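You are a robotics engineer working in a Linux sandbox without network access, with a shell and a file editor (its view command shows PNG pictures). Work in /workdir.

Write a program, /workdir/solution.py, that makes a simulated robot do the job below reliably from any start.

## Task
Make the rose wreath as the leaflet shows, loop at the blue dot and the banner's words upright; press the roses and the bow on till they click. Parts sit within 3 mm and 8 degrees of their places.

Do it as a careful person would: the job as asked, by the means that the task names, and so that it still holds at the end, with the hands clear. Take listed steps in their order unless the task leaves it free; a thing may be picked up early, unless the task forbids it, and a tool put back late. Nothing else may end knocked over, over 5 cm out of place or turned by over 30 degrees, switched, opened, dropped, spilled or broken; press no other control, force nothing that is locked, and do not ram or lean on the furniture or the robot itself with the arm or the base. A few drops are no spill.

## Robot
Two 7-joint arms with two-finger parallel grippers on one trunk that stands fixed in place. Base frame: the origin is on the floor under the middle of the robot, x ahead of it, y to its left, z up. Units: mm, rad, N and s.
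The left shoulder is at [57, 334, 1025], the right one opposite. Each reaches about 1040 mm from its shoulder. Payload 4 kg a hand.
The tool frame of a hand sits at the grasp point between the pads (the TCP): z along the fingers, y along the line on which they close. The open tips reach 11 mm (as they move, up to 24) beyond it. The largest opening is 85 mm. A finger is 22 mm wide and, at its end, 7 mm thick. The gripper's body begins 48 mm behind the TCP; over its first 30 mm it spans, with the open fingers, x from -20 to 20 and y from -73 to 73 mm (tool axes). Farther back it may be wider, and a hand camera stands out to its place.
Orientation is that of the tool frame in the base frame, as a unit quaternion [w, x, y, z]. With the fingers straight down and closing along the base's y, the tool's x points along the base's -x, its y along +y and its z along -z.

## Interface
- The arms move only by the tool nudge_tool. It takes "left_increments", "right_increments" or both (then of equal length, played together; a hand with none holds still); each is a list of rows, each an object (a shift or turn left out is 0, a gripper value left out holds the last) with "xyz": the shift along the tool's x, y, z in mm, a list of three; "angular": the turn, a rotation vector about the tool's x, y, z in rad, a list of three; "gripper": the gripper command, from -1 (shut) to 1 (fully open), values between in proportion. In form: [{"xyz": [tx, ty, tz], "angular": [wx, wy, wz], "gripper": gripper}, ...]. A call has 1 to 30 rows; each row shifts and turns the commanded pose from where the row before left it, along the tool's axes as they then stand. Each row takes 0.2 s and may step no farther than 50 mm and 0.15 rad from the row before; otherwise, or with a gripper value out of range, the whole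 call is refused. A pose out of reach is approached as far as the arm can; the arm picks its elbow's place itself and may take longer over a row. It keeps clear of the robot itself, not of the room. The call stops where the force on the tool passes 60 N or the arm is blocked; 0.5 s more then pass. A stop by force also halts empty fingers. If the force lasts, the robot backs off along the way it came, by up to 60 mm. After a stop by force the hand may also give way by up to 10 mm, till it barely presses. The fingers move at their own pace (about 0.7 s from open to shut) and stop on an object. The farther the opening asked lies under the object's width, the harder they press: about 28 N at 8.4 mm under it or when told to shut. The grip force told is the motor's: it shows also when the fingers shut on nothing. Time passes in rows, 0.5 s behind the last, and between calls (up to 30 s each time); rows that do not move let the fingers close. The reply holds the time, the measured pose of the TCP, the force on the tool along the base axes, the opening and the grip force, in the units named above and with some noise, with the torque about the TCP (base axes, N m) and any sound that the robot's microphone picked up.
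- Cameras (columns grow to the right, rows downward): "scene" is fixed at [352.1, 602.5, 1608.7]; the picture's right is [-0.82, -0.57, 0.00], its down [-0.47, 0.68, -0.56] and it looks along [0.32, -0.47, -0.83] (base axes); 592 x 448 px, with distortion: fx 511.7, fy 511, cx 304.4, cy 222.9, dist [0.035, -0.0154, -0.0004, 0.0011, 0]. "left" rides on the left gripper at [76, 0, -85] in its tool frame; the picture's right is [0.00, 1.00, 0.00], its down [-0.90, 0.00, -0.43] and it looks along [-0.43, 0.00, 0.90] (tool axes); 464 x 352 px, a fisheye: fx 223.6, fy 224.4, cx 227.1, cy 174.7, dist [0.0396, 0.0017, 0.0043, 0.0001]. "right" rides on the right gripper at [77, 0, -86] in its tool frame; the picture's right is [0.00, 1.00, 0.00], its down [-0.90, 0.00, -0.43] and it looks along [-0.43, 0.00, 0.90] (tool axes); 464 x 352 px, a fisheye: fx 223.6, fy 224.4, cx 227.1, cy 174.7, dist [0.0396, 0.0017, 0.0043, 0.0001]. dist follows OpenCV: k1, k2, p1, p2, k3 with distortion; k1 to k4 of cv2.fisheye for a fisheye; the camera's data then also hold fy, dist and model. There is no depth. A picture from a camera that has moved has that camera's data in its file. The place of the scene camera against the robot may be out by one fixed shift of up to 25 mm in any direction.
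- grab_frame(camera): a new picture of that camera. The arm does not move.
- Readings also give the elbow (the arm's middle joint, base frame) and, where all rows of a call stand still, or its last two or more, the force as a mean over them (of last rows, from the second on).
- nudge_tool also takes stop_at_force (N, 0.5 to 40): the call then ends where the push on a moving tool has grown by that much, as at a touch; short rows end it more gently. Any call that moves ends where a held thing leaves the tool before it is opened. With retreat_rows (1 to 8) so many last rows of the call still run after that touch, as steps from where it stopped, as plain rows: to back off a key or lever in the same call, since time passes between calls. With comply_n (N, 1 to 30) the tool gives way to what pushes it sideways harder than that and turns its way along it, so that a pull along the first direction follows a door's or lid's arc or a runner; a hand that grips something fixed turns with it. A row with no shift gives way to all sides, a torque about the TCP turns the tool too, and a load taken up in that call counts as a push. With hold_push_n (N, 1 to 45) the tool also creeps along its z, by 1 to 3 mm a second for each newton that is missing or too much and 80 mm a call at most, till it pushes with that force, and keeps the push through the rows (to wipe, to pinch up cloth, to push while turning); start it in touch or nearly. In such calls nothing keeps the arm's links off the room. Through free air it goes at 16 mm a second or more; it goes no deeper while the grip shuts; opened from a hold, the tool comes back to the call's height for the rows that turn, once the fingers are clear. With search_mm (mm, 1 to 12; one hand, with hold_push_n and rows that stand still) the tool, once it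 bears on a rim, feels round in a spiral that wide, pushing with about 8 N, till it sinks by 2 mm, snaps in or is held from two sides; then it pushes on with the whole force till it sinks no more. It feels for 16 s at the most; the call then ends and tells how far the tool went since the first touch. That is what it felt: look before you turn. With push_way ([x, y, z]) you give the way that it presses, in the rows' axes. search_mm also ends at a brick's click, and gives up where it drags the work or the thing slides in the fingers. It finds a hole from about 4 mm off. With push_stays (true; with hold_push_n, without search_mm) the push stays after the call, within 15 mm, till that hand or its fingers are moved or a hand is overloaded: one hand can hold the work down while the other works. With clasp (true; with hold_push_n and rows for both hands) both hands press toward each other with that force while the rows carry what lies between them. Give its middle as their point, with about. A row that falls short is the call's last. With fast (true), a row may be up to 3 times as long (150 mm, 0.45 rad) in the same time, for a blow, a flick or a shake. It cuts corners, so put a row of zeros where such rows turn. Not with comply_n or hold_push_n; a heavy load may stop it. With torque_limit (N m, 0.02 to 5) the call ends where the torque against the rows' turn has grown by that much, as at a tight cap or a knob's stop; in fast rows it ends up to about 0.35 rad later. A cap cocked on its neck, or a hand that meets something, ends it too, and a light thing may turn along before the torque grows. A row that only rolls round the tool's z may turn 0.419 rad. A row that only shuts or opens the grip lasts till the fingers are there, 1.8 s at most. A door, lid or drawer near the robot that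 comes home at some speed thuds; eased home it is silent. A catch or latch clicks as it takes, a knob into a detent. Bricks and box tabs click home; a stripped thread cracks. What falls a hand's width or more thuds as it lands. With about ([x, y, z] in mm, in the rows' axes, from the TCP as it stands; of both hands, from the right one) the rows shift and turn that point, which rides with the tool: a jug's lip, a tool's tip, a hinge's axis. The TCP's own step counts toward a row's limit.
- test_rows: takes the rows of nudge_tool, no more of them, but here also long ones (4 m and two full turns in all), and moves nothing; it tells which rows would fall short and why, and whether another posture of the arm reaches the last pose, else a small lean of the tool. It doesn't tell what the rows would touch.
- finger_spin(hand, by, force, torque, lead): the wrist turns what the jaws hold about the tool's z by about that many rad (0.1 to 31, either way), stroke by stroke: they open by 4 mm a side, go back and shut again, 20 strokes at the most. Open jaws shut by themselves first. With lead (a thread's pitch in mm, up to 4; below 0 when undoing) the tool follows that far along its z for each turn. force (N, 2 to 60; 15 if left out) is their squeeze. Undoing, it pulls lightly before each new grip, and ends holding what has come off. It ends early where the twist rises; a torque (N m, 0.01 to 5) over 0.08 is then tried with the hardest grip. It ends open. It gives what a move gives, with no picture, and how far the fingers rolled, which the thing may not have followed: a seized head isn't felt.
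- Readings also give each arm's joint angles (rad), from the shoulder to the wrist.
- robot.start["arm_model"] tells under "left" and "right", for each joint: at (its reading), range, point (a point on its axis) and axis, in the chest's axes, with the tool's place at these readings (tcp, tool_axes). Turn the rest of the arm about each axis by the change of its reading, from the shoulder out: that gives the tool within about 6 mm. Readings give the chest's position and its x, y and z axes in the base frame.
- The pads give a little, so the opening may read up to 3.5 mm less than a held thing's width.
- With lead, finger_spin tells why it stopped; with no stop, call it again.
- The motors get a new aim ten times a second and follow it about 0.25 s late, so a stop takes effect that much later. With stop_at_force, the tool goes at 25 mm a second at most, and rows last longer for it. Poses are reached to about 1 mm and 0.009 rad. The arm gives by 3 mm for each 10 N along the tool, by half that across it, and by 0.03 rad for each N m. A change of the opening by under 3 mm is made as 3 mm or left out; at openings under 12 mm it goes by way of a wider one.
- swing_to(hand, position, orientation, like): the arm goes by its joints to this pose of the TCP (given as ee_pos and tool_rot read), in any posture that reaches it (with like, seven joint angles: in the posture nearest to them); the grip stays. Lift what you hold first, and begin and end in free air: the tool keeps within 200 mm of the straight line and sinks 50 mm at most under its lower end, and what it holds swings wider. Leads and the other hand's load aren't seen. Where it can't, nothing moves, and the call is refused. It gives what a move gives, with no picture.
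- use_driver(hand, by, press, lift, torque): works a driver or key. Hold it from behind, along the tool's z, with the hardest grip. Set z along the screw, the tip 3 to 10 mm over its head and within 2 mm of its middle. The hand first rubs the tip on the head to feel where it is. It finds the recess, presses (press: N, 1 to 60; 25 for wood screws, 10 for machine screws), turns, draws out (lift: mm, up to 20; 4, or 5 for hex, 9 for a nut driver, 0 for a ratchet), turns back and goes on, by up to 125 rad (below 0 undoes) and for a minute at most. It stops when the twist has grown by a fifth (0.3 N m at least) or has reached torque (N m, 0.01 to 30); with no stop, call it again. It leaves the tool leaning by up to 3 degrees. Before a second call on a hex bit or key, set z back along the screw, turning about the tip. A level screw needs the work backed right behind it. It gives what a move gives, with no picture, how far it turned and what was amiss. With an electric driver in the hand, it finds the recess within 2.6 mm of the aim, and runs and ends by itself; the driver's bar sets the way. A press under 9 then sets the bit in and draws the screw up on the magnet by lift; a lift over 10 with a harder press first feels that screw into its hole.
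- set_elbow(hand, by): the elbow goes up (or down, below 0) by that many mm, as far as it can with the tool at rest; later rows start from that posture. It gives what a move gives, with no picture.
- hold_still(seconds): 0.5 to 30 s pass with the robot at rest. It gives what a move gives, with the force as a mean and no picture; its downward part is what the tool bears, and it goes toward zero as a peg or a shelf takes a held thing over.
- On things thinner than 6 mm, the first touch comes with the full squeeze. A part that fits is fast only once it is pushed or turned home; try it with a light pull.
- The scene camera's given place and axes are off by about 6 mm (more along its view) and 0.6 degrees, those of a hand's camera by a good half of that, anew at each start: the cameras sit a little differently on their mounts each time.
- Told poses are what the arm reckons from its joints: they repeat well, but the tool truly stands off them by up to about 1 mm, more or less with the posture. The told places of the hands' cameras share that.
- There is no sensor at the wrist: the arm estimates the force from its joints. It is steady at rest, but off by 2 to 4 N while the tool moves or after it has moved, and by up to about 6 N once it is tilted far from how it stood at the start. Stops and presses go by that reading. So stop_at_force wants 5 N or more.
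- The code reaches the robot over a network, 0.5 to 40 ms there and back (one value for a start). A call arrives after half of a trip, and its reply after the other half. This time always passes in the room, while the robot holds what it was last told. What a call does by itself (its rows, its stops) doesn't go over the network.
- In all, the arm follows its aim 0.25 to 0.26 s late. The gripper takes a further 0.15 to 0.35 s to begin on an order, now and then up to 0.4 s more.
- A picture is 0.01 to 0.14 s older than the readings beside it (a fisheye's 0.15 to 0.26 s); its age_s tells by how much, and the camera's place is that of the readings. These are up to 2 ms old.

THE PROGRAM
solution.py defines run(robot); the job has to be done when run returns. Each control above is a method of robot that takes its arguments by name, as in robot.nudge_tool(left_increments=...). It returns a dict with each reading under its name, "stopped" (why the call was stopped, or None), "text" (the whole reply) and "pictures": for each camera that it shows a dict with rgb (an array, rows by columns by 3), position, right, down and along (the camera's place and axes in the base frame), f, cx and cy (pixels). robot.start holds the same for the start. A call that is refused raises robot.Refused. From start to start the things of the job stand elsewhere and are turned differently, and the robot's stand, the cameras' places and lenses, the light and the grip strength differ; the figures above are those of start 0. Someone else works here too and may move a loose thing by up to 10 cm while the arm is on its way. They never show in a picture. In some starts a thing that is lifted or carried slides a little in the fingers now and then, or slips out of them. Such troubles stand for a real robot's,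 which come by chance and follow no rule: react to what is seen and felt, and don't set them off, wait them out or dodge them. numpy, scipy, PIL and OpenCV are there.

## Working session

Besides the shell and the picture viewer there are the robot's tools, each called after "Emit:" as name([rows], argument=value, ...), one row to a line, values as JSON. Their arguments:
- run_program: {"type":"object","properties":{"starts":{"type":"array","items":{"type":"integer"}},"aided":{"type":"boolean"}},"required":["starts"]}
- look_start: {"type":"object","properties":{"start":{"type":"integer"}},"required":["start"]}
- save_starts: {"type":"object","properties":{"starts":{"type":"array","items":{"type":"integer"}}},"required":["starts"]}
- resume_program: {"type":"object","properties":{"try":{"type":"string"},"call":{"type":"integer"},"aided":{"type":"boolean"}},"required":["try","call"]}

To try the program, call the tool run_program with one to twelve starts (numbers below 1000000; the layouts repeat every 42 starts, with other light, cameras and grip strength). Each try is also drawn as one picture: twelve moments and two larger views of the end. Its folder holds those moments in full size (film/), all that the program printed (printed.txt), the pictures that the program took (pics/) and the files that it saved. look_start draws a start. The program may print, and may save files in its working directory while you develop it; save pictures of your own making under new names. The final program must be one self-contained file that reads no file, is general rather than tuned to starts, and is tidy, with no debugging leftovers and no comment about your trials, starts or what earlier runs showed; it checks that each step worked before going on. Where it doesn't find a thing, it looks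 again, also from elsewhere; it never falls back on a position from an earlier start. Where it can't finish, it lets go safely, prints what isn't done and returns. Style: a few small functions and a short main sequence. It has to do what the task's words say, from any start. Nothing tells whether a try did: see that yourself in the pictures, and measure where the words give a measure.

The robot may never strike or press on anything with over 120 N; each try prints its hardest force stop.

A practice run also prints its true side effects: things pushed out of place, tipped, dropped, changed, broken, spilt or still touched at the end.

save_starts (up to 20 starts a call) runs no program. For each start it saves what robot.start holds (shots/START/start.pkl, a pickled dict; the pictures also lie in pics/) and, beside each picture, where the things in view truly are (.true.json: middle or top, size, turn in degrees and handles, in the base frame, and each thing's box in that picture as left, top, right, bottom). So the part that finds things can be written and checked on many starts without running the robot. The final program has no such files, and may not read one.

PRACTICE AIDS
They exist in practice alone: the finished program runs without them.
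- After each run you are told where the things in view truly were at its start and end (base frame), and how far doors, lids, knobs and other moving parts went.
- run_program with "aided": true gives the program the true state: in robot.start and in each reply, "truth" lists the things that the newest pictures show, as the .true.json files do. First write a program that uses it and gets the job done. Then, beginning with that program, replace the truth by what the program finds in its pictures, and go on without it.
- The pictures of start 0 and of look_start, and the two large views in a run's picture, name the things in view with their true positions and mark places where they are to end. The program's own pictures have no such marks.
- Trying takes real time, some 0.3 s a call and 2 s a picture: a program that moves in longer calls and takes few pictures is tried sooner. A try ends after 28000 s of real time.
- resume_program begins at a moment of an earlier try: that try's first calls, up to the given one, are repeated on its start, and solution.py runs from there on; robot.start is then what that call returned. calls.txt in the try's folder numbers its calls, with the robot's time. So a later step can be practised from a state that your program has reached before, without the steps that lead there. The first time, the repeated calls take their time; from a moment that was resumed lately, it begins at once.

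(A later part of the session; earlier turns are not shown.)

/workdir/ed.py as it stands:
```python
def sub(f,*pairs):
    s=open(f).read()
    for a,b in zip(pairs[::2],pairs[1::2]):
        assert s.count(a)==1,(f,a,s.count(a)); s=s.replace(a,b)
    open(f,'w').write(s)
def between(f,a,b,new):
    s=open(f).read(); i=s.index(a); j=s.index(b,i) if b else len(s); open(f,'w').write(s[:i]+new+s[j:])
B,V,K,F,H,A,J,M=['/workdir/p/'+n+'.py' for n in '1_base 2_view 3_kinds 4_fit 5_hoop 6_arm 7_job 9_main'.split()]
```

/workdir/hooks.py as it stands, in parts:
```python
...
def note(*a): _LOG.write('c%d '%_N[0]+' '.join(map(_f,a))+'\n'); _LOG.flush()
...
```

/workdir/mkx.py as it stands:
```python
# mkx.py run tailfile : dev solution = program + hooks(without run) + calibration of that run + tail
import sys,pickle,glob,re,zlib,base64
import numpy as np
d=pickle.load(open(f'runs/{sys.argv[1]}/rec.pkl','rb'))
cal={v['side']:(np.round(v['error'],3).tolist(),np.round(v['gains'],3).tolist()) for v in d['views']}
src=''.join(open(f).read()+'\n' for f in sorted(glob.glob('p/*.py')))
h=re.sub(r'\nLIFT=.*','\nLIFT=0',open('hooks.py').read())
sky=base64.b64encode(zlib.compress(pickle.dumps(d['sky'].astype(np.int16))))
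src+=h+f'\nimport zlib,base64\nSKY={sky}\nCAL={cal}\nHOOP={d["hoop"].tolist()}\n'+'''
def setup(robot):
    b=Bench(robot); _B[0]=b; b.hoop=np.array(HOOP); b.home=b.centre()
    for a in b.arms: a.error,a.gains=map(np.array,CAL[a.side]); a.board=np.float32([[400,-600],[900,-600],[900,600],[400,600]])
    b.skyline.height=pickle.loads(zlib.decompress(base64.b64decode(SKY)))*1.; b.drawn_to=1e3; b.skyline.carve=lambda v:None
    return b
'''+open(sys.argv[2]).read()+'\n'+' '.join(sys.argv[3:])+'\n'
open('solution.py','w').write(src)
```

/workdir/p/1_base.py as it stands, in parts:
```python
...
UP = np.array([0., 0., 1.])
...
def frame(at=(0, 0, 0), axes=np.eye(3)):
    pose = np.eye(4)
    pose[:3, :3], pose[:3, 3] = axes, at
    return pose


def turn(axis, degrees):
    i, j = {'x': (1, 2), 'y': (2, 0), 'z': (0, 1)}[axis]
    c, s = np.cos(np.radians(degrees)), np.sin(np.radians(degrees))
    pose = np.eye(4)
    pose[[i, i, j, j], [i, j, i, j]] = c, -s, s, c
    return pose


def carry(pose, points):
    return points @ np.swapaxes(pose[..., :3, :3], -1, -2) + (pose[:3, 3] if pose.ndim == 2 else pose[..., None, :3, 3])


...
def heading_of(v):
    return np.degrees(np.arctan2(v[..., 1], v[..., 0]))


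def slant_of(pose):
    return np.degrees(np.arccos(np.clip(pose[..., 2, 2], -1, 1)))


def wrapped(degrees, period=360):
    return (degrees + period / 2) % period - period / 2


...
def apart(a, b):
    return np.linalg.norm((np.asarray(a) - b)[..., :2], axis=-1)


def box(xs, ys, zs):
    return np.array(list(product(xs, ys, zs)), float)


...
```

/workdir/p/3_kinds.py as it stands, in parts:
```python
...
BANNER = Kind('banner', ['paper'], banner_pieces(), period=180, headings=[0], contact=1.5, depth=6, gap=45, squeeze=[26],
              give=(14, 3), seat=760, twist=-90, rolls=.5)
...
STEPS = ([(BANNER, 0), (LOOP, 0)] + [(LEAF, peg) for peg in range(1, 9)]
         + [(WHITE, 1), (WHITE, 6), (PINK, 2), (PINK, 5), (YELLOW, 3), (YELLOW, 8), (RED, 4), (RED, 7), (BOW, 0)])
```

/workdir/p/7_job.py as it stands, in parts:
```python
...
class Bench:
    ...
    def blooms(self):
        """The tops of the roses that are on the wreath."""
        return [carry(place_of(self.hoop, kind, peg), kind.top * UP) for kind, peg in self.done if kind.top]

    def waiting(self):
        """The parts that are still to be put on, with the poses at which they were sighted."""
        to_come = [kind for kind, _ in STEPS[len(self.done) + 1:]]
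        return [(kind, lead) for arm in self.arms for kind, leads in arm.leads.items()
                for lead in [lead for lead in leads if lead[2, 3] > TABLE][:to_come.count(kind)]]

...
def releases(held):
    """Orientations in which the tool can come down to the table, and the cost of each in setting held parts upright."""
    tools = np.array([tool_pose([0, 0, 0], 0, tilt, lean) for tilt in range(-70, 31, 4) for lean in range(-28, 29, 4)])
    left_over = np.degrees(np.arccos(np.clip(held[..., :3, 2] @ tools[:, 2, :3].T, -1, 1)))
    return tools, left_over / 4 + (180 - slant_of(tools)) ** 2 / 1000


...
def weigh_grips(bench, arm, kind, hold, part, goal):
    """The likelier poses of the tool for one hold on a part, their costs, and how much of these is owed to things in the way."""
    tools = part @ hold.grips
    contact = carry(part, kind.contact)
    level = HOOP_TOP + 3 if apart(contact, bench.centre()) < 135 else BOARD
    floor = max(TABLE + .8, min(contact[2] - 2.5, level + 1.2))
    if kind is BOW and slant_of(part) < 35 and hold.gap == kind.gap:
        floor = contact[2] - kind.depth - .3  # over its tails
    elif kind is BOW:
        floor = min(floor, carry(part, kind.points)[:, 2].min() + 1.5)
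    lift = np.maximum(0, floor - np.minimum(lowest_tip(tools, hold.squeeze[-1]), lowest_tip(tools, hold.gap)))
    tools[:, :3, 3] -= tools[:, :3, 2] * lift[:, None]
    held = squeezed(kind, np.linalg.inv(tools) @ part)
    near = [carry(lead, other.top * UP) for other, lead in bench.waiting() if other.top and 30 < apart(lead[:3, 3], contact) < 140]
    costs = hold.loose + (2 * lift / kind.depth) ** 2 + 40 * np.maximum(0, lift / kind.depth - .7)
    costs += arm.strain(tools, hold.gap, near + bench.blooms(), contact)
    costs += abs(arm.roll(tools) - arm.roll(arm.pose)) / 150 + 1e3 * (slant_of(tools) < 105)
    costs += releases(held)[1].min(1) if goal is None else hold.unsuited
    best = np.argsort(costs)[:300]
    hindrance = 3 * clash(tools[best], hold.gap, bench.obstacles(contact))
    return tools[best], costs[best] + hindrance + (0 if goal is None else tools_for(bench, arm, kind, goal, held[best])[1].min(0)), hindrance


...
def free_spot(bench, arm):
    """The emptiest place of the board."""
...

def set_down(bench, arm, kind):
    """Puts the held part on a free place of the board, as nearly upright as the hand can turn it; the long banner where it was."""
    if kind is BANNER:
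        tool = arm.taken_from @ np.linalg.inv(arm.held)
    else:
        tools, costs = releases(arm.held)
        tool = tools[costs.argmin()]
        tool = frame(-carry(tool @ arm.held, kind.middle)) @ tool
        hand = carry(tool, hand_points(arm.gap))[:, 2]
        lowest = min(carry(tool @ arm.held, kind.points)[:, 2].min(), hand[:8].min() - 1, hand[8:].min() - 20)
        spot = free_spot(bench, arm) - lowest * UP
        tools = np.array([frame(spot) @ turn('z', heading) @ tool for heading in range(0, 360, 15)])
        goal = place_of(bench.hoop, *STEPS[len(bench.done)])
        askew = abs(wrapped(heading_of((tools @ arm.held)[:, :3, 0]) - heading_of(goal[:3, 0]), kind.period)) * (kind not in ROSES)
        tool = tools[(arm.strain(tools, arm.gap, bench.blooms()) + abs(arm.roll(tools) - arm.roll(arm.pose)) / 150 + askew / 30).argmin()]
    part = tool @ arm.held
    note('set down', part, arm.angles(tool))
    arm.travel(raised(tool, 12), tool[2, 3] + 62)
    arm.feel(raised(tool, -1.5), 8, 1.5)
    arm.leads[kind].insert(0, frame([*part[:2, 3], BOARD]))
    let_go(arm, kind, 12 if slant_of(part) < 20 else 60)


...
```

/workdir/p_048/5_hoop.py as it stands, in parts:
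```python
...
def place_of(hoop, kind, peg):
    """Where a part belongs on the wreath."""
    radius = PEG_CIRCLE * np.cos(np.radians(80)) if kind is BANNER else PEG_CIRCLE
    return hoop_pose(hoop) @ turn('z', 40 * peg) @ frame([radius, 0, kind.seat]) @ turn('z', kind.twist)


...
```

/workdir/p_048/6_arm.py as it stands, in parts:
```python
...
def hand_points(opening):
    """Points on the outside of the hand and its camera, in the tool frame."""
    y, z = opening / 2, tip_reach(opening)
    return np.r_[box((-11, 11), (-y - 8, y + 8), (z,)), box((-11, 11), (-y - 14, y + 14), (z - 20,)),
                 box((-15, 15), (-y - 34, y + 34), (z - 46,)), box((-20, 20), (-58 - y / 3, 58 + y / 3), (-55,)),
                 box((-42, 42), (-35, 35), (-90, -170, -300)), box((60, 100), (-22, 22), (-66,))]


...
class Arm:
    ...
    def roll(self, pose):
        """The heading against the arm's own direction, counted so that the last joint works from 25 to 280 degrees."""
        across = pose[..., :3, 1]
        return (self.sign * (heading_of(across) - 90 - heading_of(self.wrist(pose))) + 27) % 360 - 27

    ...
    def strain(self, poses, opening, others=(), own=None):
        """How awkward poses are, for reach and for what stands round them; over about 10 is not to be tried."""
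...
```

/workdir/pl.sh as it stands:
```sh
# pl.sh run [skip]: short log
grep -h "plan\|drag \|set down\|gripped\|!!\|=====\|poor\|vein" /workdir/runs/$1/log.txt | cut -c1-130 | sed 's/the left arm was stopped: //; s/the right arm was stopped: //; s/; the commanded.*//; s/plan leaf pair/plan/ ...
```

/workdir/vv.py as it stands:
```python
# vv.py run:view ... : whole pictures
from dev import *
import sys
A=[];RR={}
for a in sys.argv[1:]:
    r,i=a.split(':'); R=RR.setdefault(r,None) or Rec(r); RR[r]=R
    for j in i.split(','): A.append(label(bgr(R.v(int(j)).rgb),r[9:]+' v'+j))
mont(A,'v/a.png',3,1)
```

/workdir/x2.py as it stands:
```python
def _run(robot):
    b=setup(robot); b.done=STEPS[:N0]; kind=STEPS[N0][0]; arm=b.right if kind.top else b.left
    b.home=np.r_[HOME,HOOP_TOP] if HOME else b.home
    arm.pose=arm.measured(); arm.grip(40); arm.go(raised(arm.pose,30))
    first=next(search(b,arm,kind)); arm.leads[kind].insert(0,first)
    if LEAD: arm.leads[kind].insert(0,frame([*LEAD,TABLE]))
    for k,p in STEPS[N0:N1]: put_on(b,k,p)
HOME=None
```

Emit:
resume_program(try="055_start13", call=518)

```text
start 13: the program ran to its end; ended at 898 s after 71 calls; force stops 0; side effects: wreath rose on the floor; picture: runs/056_start13/film.png
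truly, at the start (base frame, mm): wreath hoop middle [630.0, -39.0, 765.0], turned -83.0 degrees; greeting banner middle [748.0, 261.0, 769.0], turned -89.0 degrees; hanging loop middle [656.0, 169.0, 769.0], turned -179.0 degrees; leaf pair middle [535.0, 347.0, 768.0], turned -89.0 degrees; leaf pair middle [538.0, 255.0, 768.0], turned -89.0 degrees; leaf pair middle [540.0, 163.0, 768.0], turned -89.0 degrees; leaf pair middle [593.0, 349.0, 768.0], turned -89.0 degrees; leaf pair middle [596.0, 257.0, 768.0], turned -89.0 degrees; leaf pair middle [598.0, 165.0, 768.0], turned -89.0 degrees; leaf pair middle [651.0, 350.0, 768.0], turned -89.0 degrees; leaf pair middle [654.0, 258.0, 768.0], turned -89.0 degrees; wreath rose middle [705.0, -349.0, 774.0], turned -16.0 degrees; wreath rose middle [553.0, -210.0, 774.0], turned -94.0 degrees; wreath rose middle [788.0, -329.0, 774.0], turned -69.0 degrees; wreath rose middle [499.0, -434.0, 774.0], turned 55.0 degrees; wreath rose middle [598.0, -420.0, 774.0], turned 129.0 degrees
truly, at the end (base frame, mm): wreath hoop middle [622.0, -40.0, 765.0], turned -83.0 degrees; greeting banner middle [638.0, -37.0, 761.0], turned -83.0 degrees; hanging loop middle [733.0, -27.0, 765.0], turned -84.0 degrees; leaf pair middle [531.0, -19.0, 767.0], turned 8.0 degrees; leaf pair middle [627.0, 53.0, 767.0], turned -72.0 degrees; leaf pair middle [566.0, 35.0, 767.0], turned -33.0 degrees; leaf pair middle [699.0, -90.0, 767.0], turned -12.0 degrees; leaf pair middle [539.0, -82.0, 767.0], turned -134.0 degrees; leaf pair middle [685.0, 28.0, 767.0], turned -112.0 degrees; leaf pair middle [585.0, -125.0, 767.0], turned -93.0 degrees; leaf pair middle [649.0, -128.0, 767.0], turned -52.0 degrees; wreath rose middle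 [685.0, 28.0, 789.0], turned 40.0 degrees; wreath rose middle [553.0, -210.0, 774.0], turned -94.0 degrees; wreath rose middle [788.0, -329.0, 774.0], turned -69.0 degrees; wreath rose middle [499.0, -434.0, 774.0], turned 55.0 degrees; wreath rose middle [598.0, -420.0, 774.0], turned 129.0 degrees
```

```bash
cd /workdir && sh pl.sh 056_start13 | head -40
```

```text
c11 ===== white rose 6 t 788.70
c12 poor <980.0 -403.0 756.0|48.0 0.0 0.0> inf
c22 plan white rose <795.4 -226.1 754.8|87.2 -19.0 60.2> 0.15 False 27.79 0.00 58 [-185.3 17.8 -16.0]
c24 plan white rose <795.6 -225.8 754.9|79.0 -11.9 60.3> 0.15 False 29.73 0.00 58 [-194.8 3.5 -36.2]
c26 plan white rose <795.7 -225.8 755.0|77.8 -12.0 60.4> 0.15 False 26.62 0.00 58 [-194.8 5.7 -26.6]
c31 gripped 42.80 11.40
c32 set down <578.1 -284.8 757.7|45.2 -0.1 15.1> [-225.0 -49.5 -49.5]
c46 plan white rose <575.8 -287.2 754.9|26.4 1.1 -0.1> 0.02 True 0.24 0.00 58 [-228.6 0.0 0.0]
c48 plan white rose <576.1 -287.0 756.0|26.8 0.0 -0.0> 0.03 True 0.00 0.00 58 [-228.2 0.0 0.0]
c53 gripped 42.40 9.00
```

View /workdir/runs/056_start13/film.png

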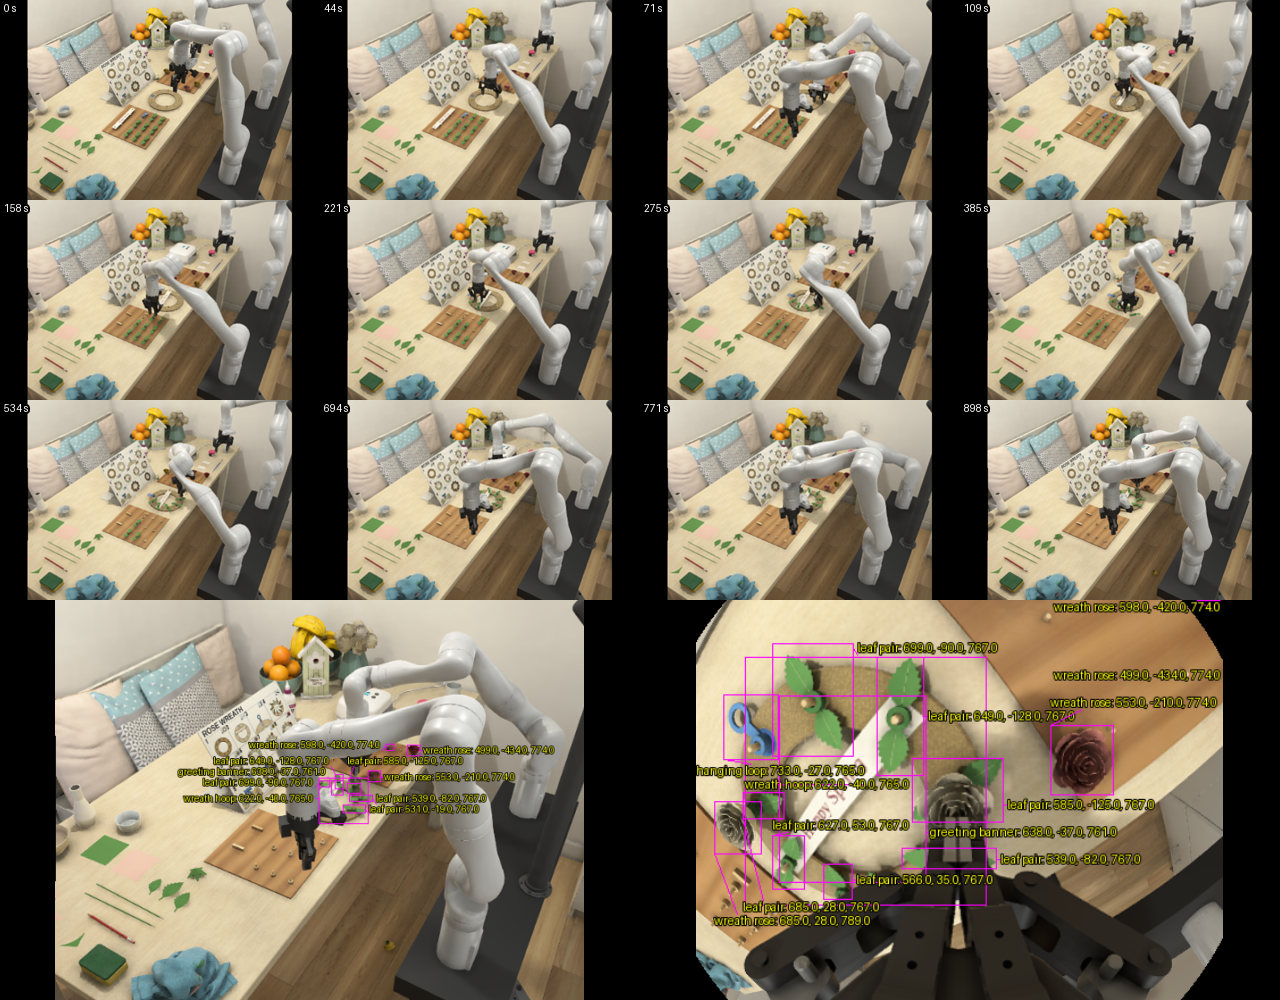

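```bash
cd /workdir && cut -c1-130 runs/056_start13/log.txt | grep -v "pinch\|tries" | sed -n 1,60p; ls runs/056_start13/film runs/056_start13
```

```text
c5    view 0 right [588.8 -285.7 920.8] [-29.0 -0.1 -0.2]
c7    view 1 right [724.5 -271.5 924.4] [-29.1 -5.1 -9.0]
c9    view 2 right [723.4 -433.7 924.1] [-43.9 -7.0 -7.3]
c11    view 3 right [584.1 -452.2 920.6] [-44.0 -0.1 -0.1]
c11 ===== white rose 6 t 788.70
c12 poor <980.0 -403.0 756.0|48.0 0.0 0.0> inf
c15    view 4 right [816.4 -241.5 900.4] [-29.4 -9.6 -17.3]
c15 first <793.8 -226.1 759.9|-1.6 59.4 8.3> 0.09
c17    view 5 right [785.1 -282.3 845.4] [-29.2 -5.2 -8.9]
c19    view 6 right [787.1 -223.8 842.5] [-14.2 -7.5 -29.1]
c22    view 7 right [750.3 -238.7 844.8] [-269.1 20.0 0.4]
c22 plan white rose <795.4 -226.1 754.8|87.2 -19.0 60.2> 0.15 False 27.79 0.00 58 [-185.3 17.8 -16.0]
c24    view 8 right [804.5 -248.8 816.8] [-185.6 18.0 -16.3]
c24 plan white rose <795.6 -225.8 754.9|79.0 -11.9 60.3> 0.15 False 29.73 0.00 58 [-194.8 3.5 -36.2]
c26    view 9 right [788.1 -236.5 809.0] [-194.8 3.3 -36.1]
c26 plan white rose <795.7 -225.8 755.0|77.8 -12.0 60.4> 0.15 False 26.62 0.00 58 [-194.8 5.7 -26.6]
c31    view 10 right [810.0 -235.6 785.2] [-194.9 5.5 -26.7]
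c31 gripped 42.80 11.40
c32 set down <578.1 -284.8 757.7|45.2 -0.1 15.1> [-225.0 -49.5 -49.5]
c36    event None thud, thud 
c39    view 11 right [546.4 -253.2 879.8] [-224.9 0.2 -0.5]
c39 first <576.3 -287.1 755.8|26.8 -0.1 0.0> 0.02
c41    view 12 right [522.5 -260.0 848.7] [-134.9 -0.2 -0.2]
c43    view 13 right [590.6 -300.3 848.2] [-45.2 0.1 0.1]
c46    view 14 right [519.7 -281.5 850.3] [-269.9 9.9 -0.3]
c46 plan white rose <575.8 -287.2 754.9|26.4 1.1 -0.1> 0.02 True 0.24 0.00 58 [-228.6 0.0 0.0]
c48    view 15 right [576.0 -286.6 821.8] [-228.5 0.3 -0.2]
c48 plan white rose <576.1 -287.0 756.0|26.8 0.0 -0.0> 0.03 True 0.00 0.00 58 [-228.2 0.0 0.0]
c53    view 16 right [575.6 -286.7 789.6] [-228.1 -0.1 -0.2]
c53 gripped 42.40 9.00
c56    view 17 right [535.1 -84.7 851.6] [-217.8 -0.0 -0.3]
c56 drift 0.00 0.76
c56 hoop [17] [621.6 -41.0 6.8] 117
c56 peg [-0.5 -0.0 0.0] 0.53 [0.5 -0.3 9.4]
c61 probe 0 [0.0 0.0 0.0] -0.60 [-1.6 1.8 4.0] 11.10
c62 seated -0.40 [0.7 0.1 1.6]
c63    view 18 right [584.7 -125.5 806.7] [-218.4 -0.2 -0.4]
c63 drift 0.00 0.74
c63 on peg <0.0 0.5 1.4|149.8 -0.0 -0.3>
c66    view 19 right [584.1 -125.4 843.9] [-217.9 -0.3 -0.4]
c66 check <0.0 0.4 1.5|4.7 -0.1 -0.0> 0.05
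c69 press 7 -0.50 [-1.9 2.3 13.6] False
c70    event None snap 
c70 press 10 -1.50 [-3.2 1.2 17.0] True
c71 end t 898.10
runs/056_start13:
calls.txt
film
film.png
log.txt
pics
printed.txt
rec.pkl
solution.py

runs/056_start13/film:
00_0s.png
01_44s.png
02_71s.png
03_109s.png
04_158s.png
05_221s.png
06_275s.png
07_385s.png
08_534s.png
09_694s.png
10_771s.png
11_898s.png
```

```bash
cd /workdir && python - <<'EOF'
from ed import *
sub(A,"box((-42, 42), (-35, 35), (-90, -170, -300))","box((-42, 42), (-35, 0, 35), (-90, -130, -170, -215, -260, -300))")
sub(J,'''    def waiting(self):''','''    def loose_blooms(self, but_at):
        """The tops of the roses and the bow that are still waiting."""
        return [carry(lead, kind.top * UP) for kind, lead in self.waiting() if kind.top and apart(lead[:3, 3], but_at) > 30]

    def waiting(self):''',
"    near = [carry(lead, other.top * UP) for other, lead in bench.waiting() if other.top and 30 < apart(lead[:3, 3], contact) < 140]\n","",
"near + bench.blooms(), contact)","bench.blooms() + bench.loose_blooms(contact), contact)")
between(J,"def set_down(","    part = tool @ arm.held\n    note('set down'",'''def standing_up(bench, arm, kind):
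    """The pose of the tool that puts the held part on a free place of the board, as nearly upright as the hand has room for."""
    spot, options = free_spot(bench, arm), []
    tools, costs = releases(arm.held)
    for tool, cost in zip(tools[costs < costs.min() + 5], costs[costs < costs.min() + 5]):
        tool = frame(-carry(tool @ arm.held, kind.middle)) @ tool
        hand = carry(tool, hand_points(arm.gap))[:, 2]
        lowest = min(carry(tool @ arm.held, kind.points)[:, 2].min(), hand[:8].min() - 1, hand[8:].min() - 20)
        options += [(frame(spot - lowest * UP) @ turn('z', heading) @ tool, cost) for heading in range(0, 360, 15)]
    tools, costs = map(np.array, zip(*options))
    goal = place_of(bench.hoop, *STEPS[len(bench.done)])
    askew = abs(wrapped(heading_of((tools @ arm.held)[:, :3, 0]) - heading_of(goal[:3, 0]), kind.period)) * (kind not in ROSES)
    tall = [top + 8 * UP for top in bench.blooms() + bench.loose_blooms(spot)]
    costs += arm.strain(tools, arm.gap, tall) - (slant_of(tools) - 180) ** 2 / 500
    return tools[(costs + abs(arm.roll(tools) - arm.roll(arm.pose)) / 150 + askew / 30).argmin()]


def set_down(bench, arm, kind):
    """Stands the held part on the board; the long banner goes back to where it was."""
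    tool = arm.taken_from @ np.linalg.inv(arm.held) if kind is BANNER else standing_up(bench, arm, kind)
''')
EOF
python mkx.py 055_start13 x2.py 'N0,N1,LEAD,HOME=11,12,None,(630,-39)'; python vv.py 056_start13:0,3,11
```

```text
(no output)
```

Emit:
resume_program(try="055_start13", call=518)

```text
start 13: the program ran to its end; ended at 957 s after 99 calls; force stops 0; side effects: none; picture: runs/057_start13/film.png
truly, at the start (base frame, mm): wreath hoop middle [630.0, -39.0, 765.0], turned -83.0 degrees; greeting banner middle [748.0, 261.0, 769.0], turned -89.0 degrees; hanging loop middle [656.0, 169.0, 769.0], turned -179.0 degrees; leaf pair middle [535.0, 347.0, 768.0], turned -89.0 degrees; leaf pair middle [538.0, 255.0, 768.0], turned -89.0 degrees; leaf pair middle [540.0, 163.0, 768.0], turned -89.0 degrees; leaf pair middle [593.0, 349.0, 768.0], turned -89.0 degrees; leaf pair middle [596.0, 257.0, 768.0], turned -89.0 degrees; leaf pair middle [598.0, 165.0, 768.0], turned -89.0 degrees; leaf pair middle [651.0, 350.0, 768.0], turned -89.0 degrees; leaf pair middle [654.0, 258.0, 768.0], turned -89.0 degrees; wreath rose middle [705.0, -349.0, 774.0], turned -16.0 degrees; wreath rose middle [553.0, -210.0, 774.0], turned -94.0 degrees; wreath rose middle [788.0, -329.0, 774.0], turned -69.0 degrees; wreath rose middle [499.0, -434.0, 774.0], turned 55.0 degrees; wreath rose middle [598.0, -420.0, 774.0], turned 129.0 degrees
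truly, at the end (base frame, mm): wreath hoop middle [621.0, -40.0, 765.0], turned -83.0 degrees; greeting banner middle [638.0, -38.0, 761.0], turned -83.0 degrees; hanging loop middle [732.0, -28.0, 765.0], turned -84.0 degrees; leaf pair middle [531.0, -19.0, 767.0], turned 7.0 degrees; leaf pair middle [627.0, 53.0, 767.0], turned -73.0 degrees; leaf pair middle [566.0, 35.0, 767.0], turned -33.0 degrees; leaf pair middle [698.0, -91.0, 767.0], turned -12.0 degrees; leaf pair middle [538.0, -82.0, 767.0], turned -134.0 degrees; leaf pair middle [685.0, 27.0, 767.0], turned -113.0 degrees; leaf pair middle [584.0, -125.0, 767.0], turned -93.0 degrees; leaf pair middle [648.0, -129.0, 767.0], turned -53.0 degrees; wreath rose middle [685.0, 27.0, 789.0], turned 39.0 degrees; wreath rose middle [552.0, -183.0, 765.0], turned -67.0 degrees; wreath rose middle [499.0, -434.0, 774.0], turned 55.0 degrees; wreath rose middle [598.0, -420.0, 774.0], turned 129.0 degrees; wreath rose middle [584.0, -125.0, 789.0], turned -9.0 degrees
```

```bash
cd /workdir && sh pl.sh 057_start13 | head -40
```

```text
c11 ===== white rose 6 t 788.60
c12 poor <980.0 -403.0 756.0|48.0 0.0 0.0> inf
c22 plan white rose <795.3 -226.3 755.6|-168.9 -59.6 -21.4> 0.19 False 27.21 0.00 58 [-182.1 23.4 -11.2]
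c24 plan white rose <795.2 -226.0 755.3|167.7 -63.2 -2.9> 0.20 False 24.20 0.00 58 [-191.6 9.4 -29.6]
c26 plan white rose <795.1 -225.9 755.4|165.5 -63.3 -2.1> 0.21 False 25.40 0.00 58 [-193.7 7.1 -34.6]
c31 gripped 43.20 12.10
c32 set down <575.1 -285.2 760.0|117.8 -22.0 18.6> [-213.4 -48.9 -48.6]
c46 plan white rose <577.0 -285.9 760.8|-177.8 -59.9 -25.1> 0.05 False 3.36 0.00 58 [-206.8 4.9 12.0]
c48 plan white rose <576.9 -285.9 761.3|-173.5 -58.7 -28.4> 0.11 False 2.90 0.00 58 [-205.3 6.4 11.2]
c55 gripped 41.50 9.20
c56 set down <590.9 -365.9 756.0|134.8 0.1 -0.1> [-240.0 -43.3 -25.0]
c70 plan white rose <589.7 -366.4 755.1|-9.2 -0.4 -1.6> 0.02 True 0.05 0.00 58 [-264.2 0.0 0.0]
c72 plan white rose <589.5 -365.7 756.0|-8.7 -0.0 -0.0> 0.03 True 0.00 0.00 58 [-263.7 0.0 0.0]
c77 gripped 42.40 9.00
```

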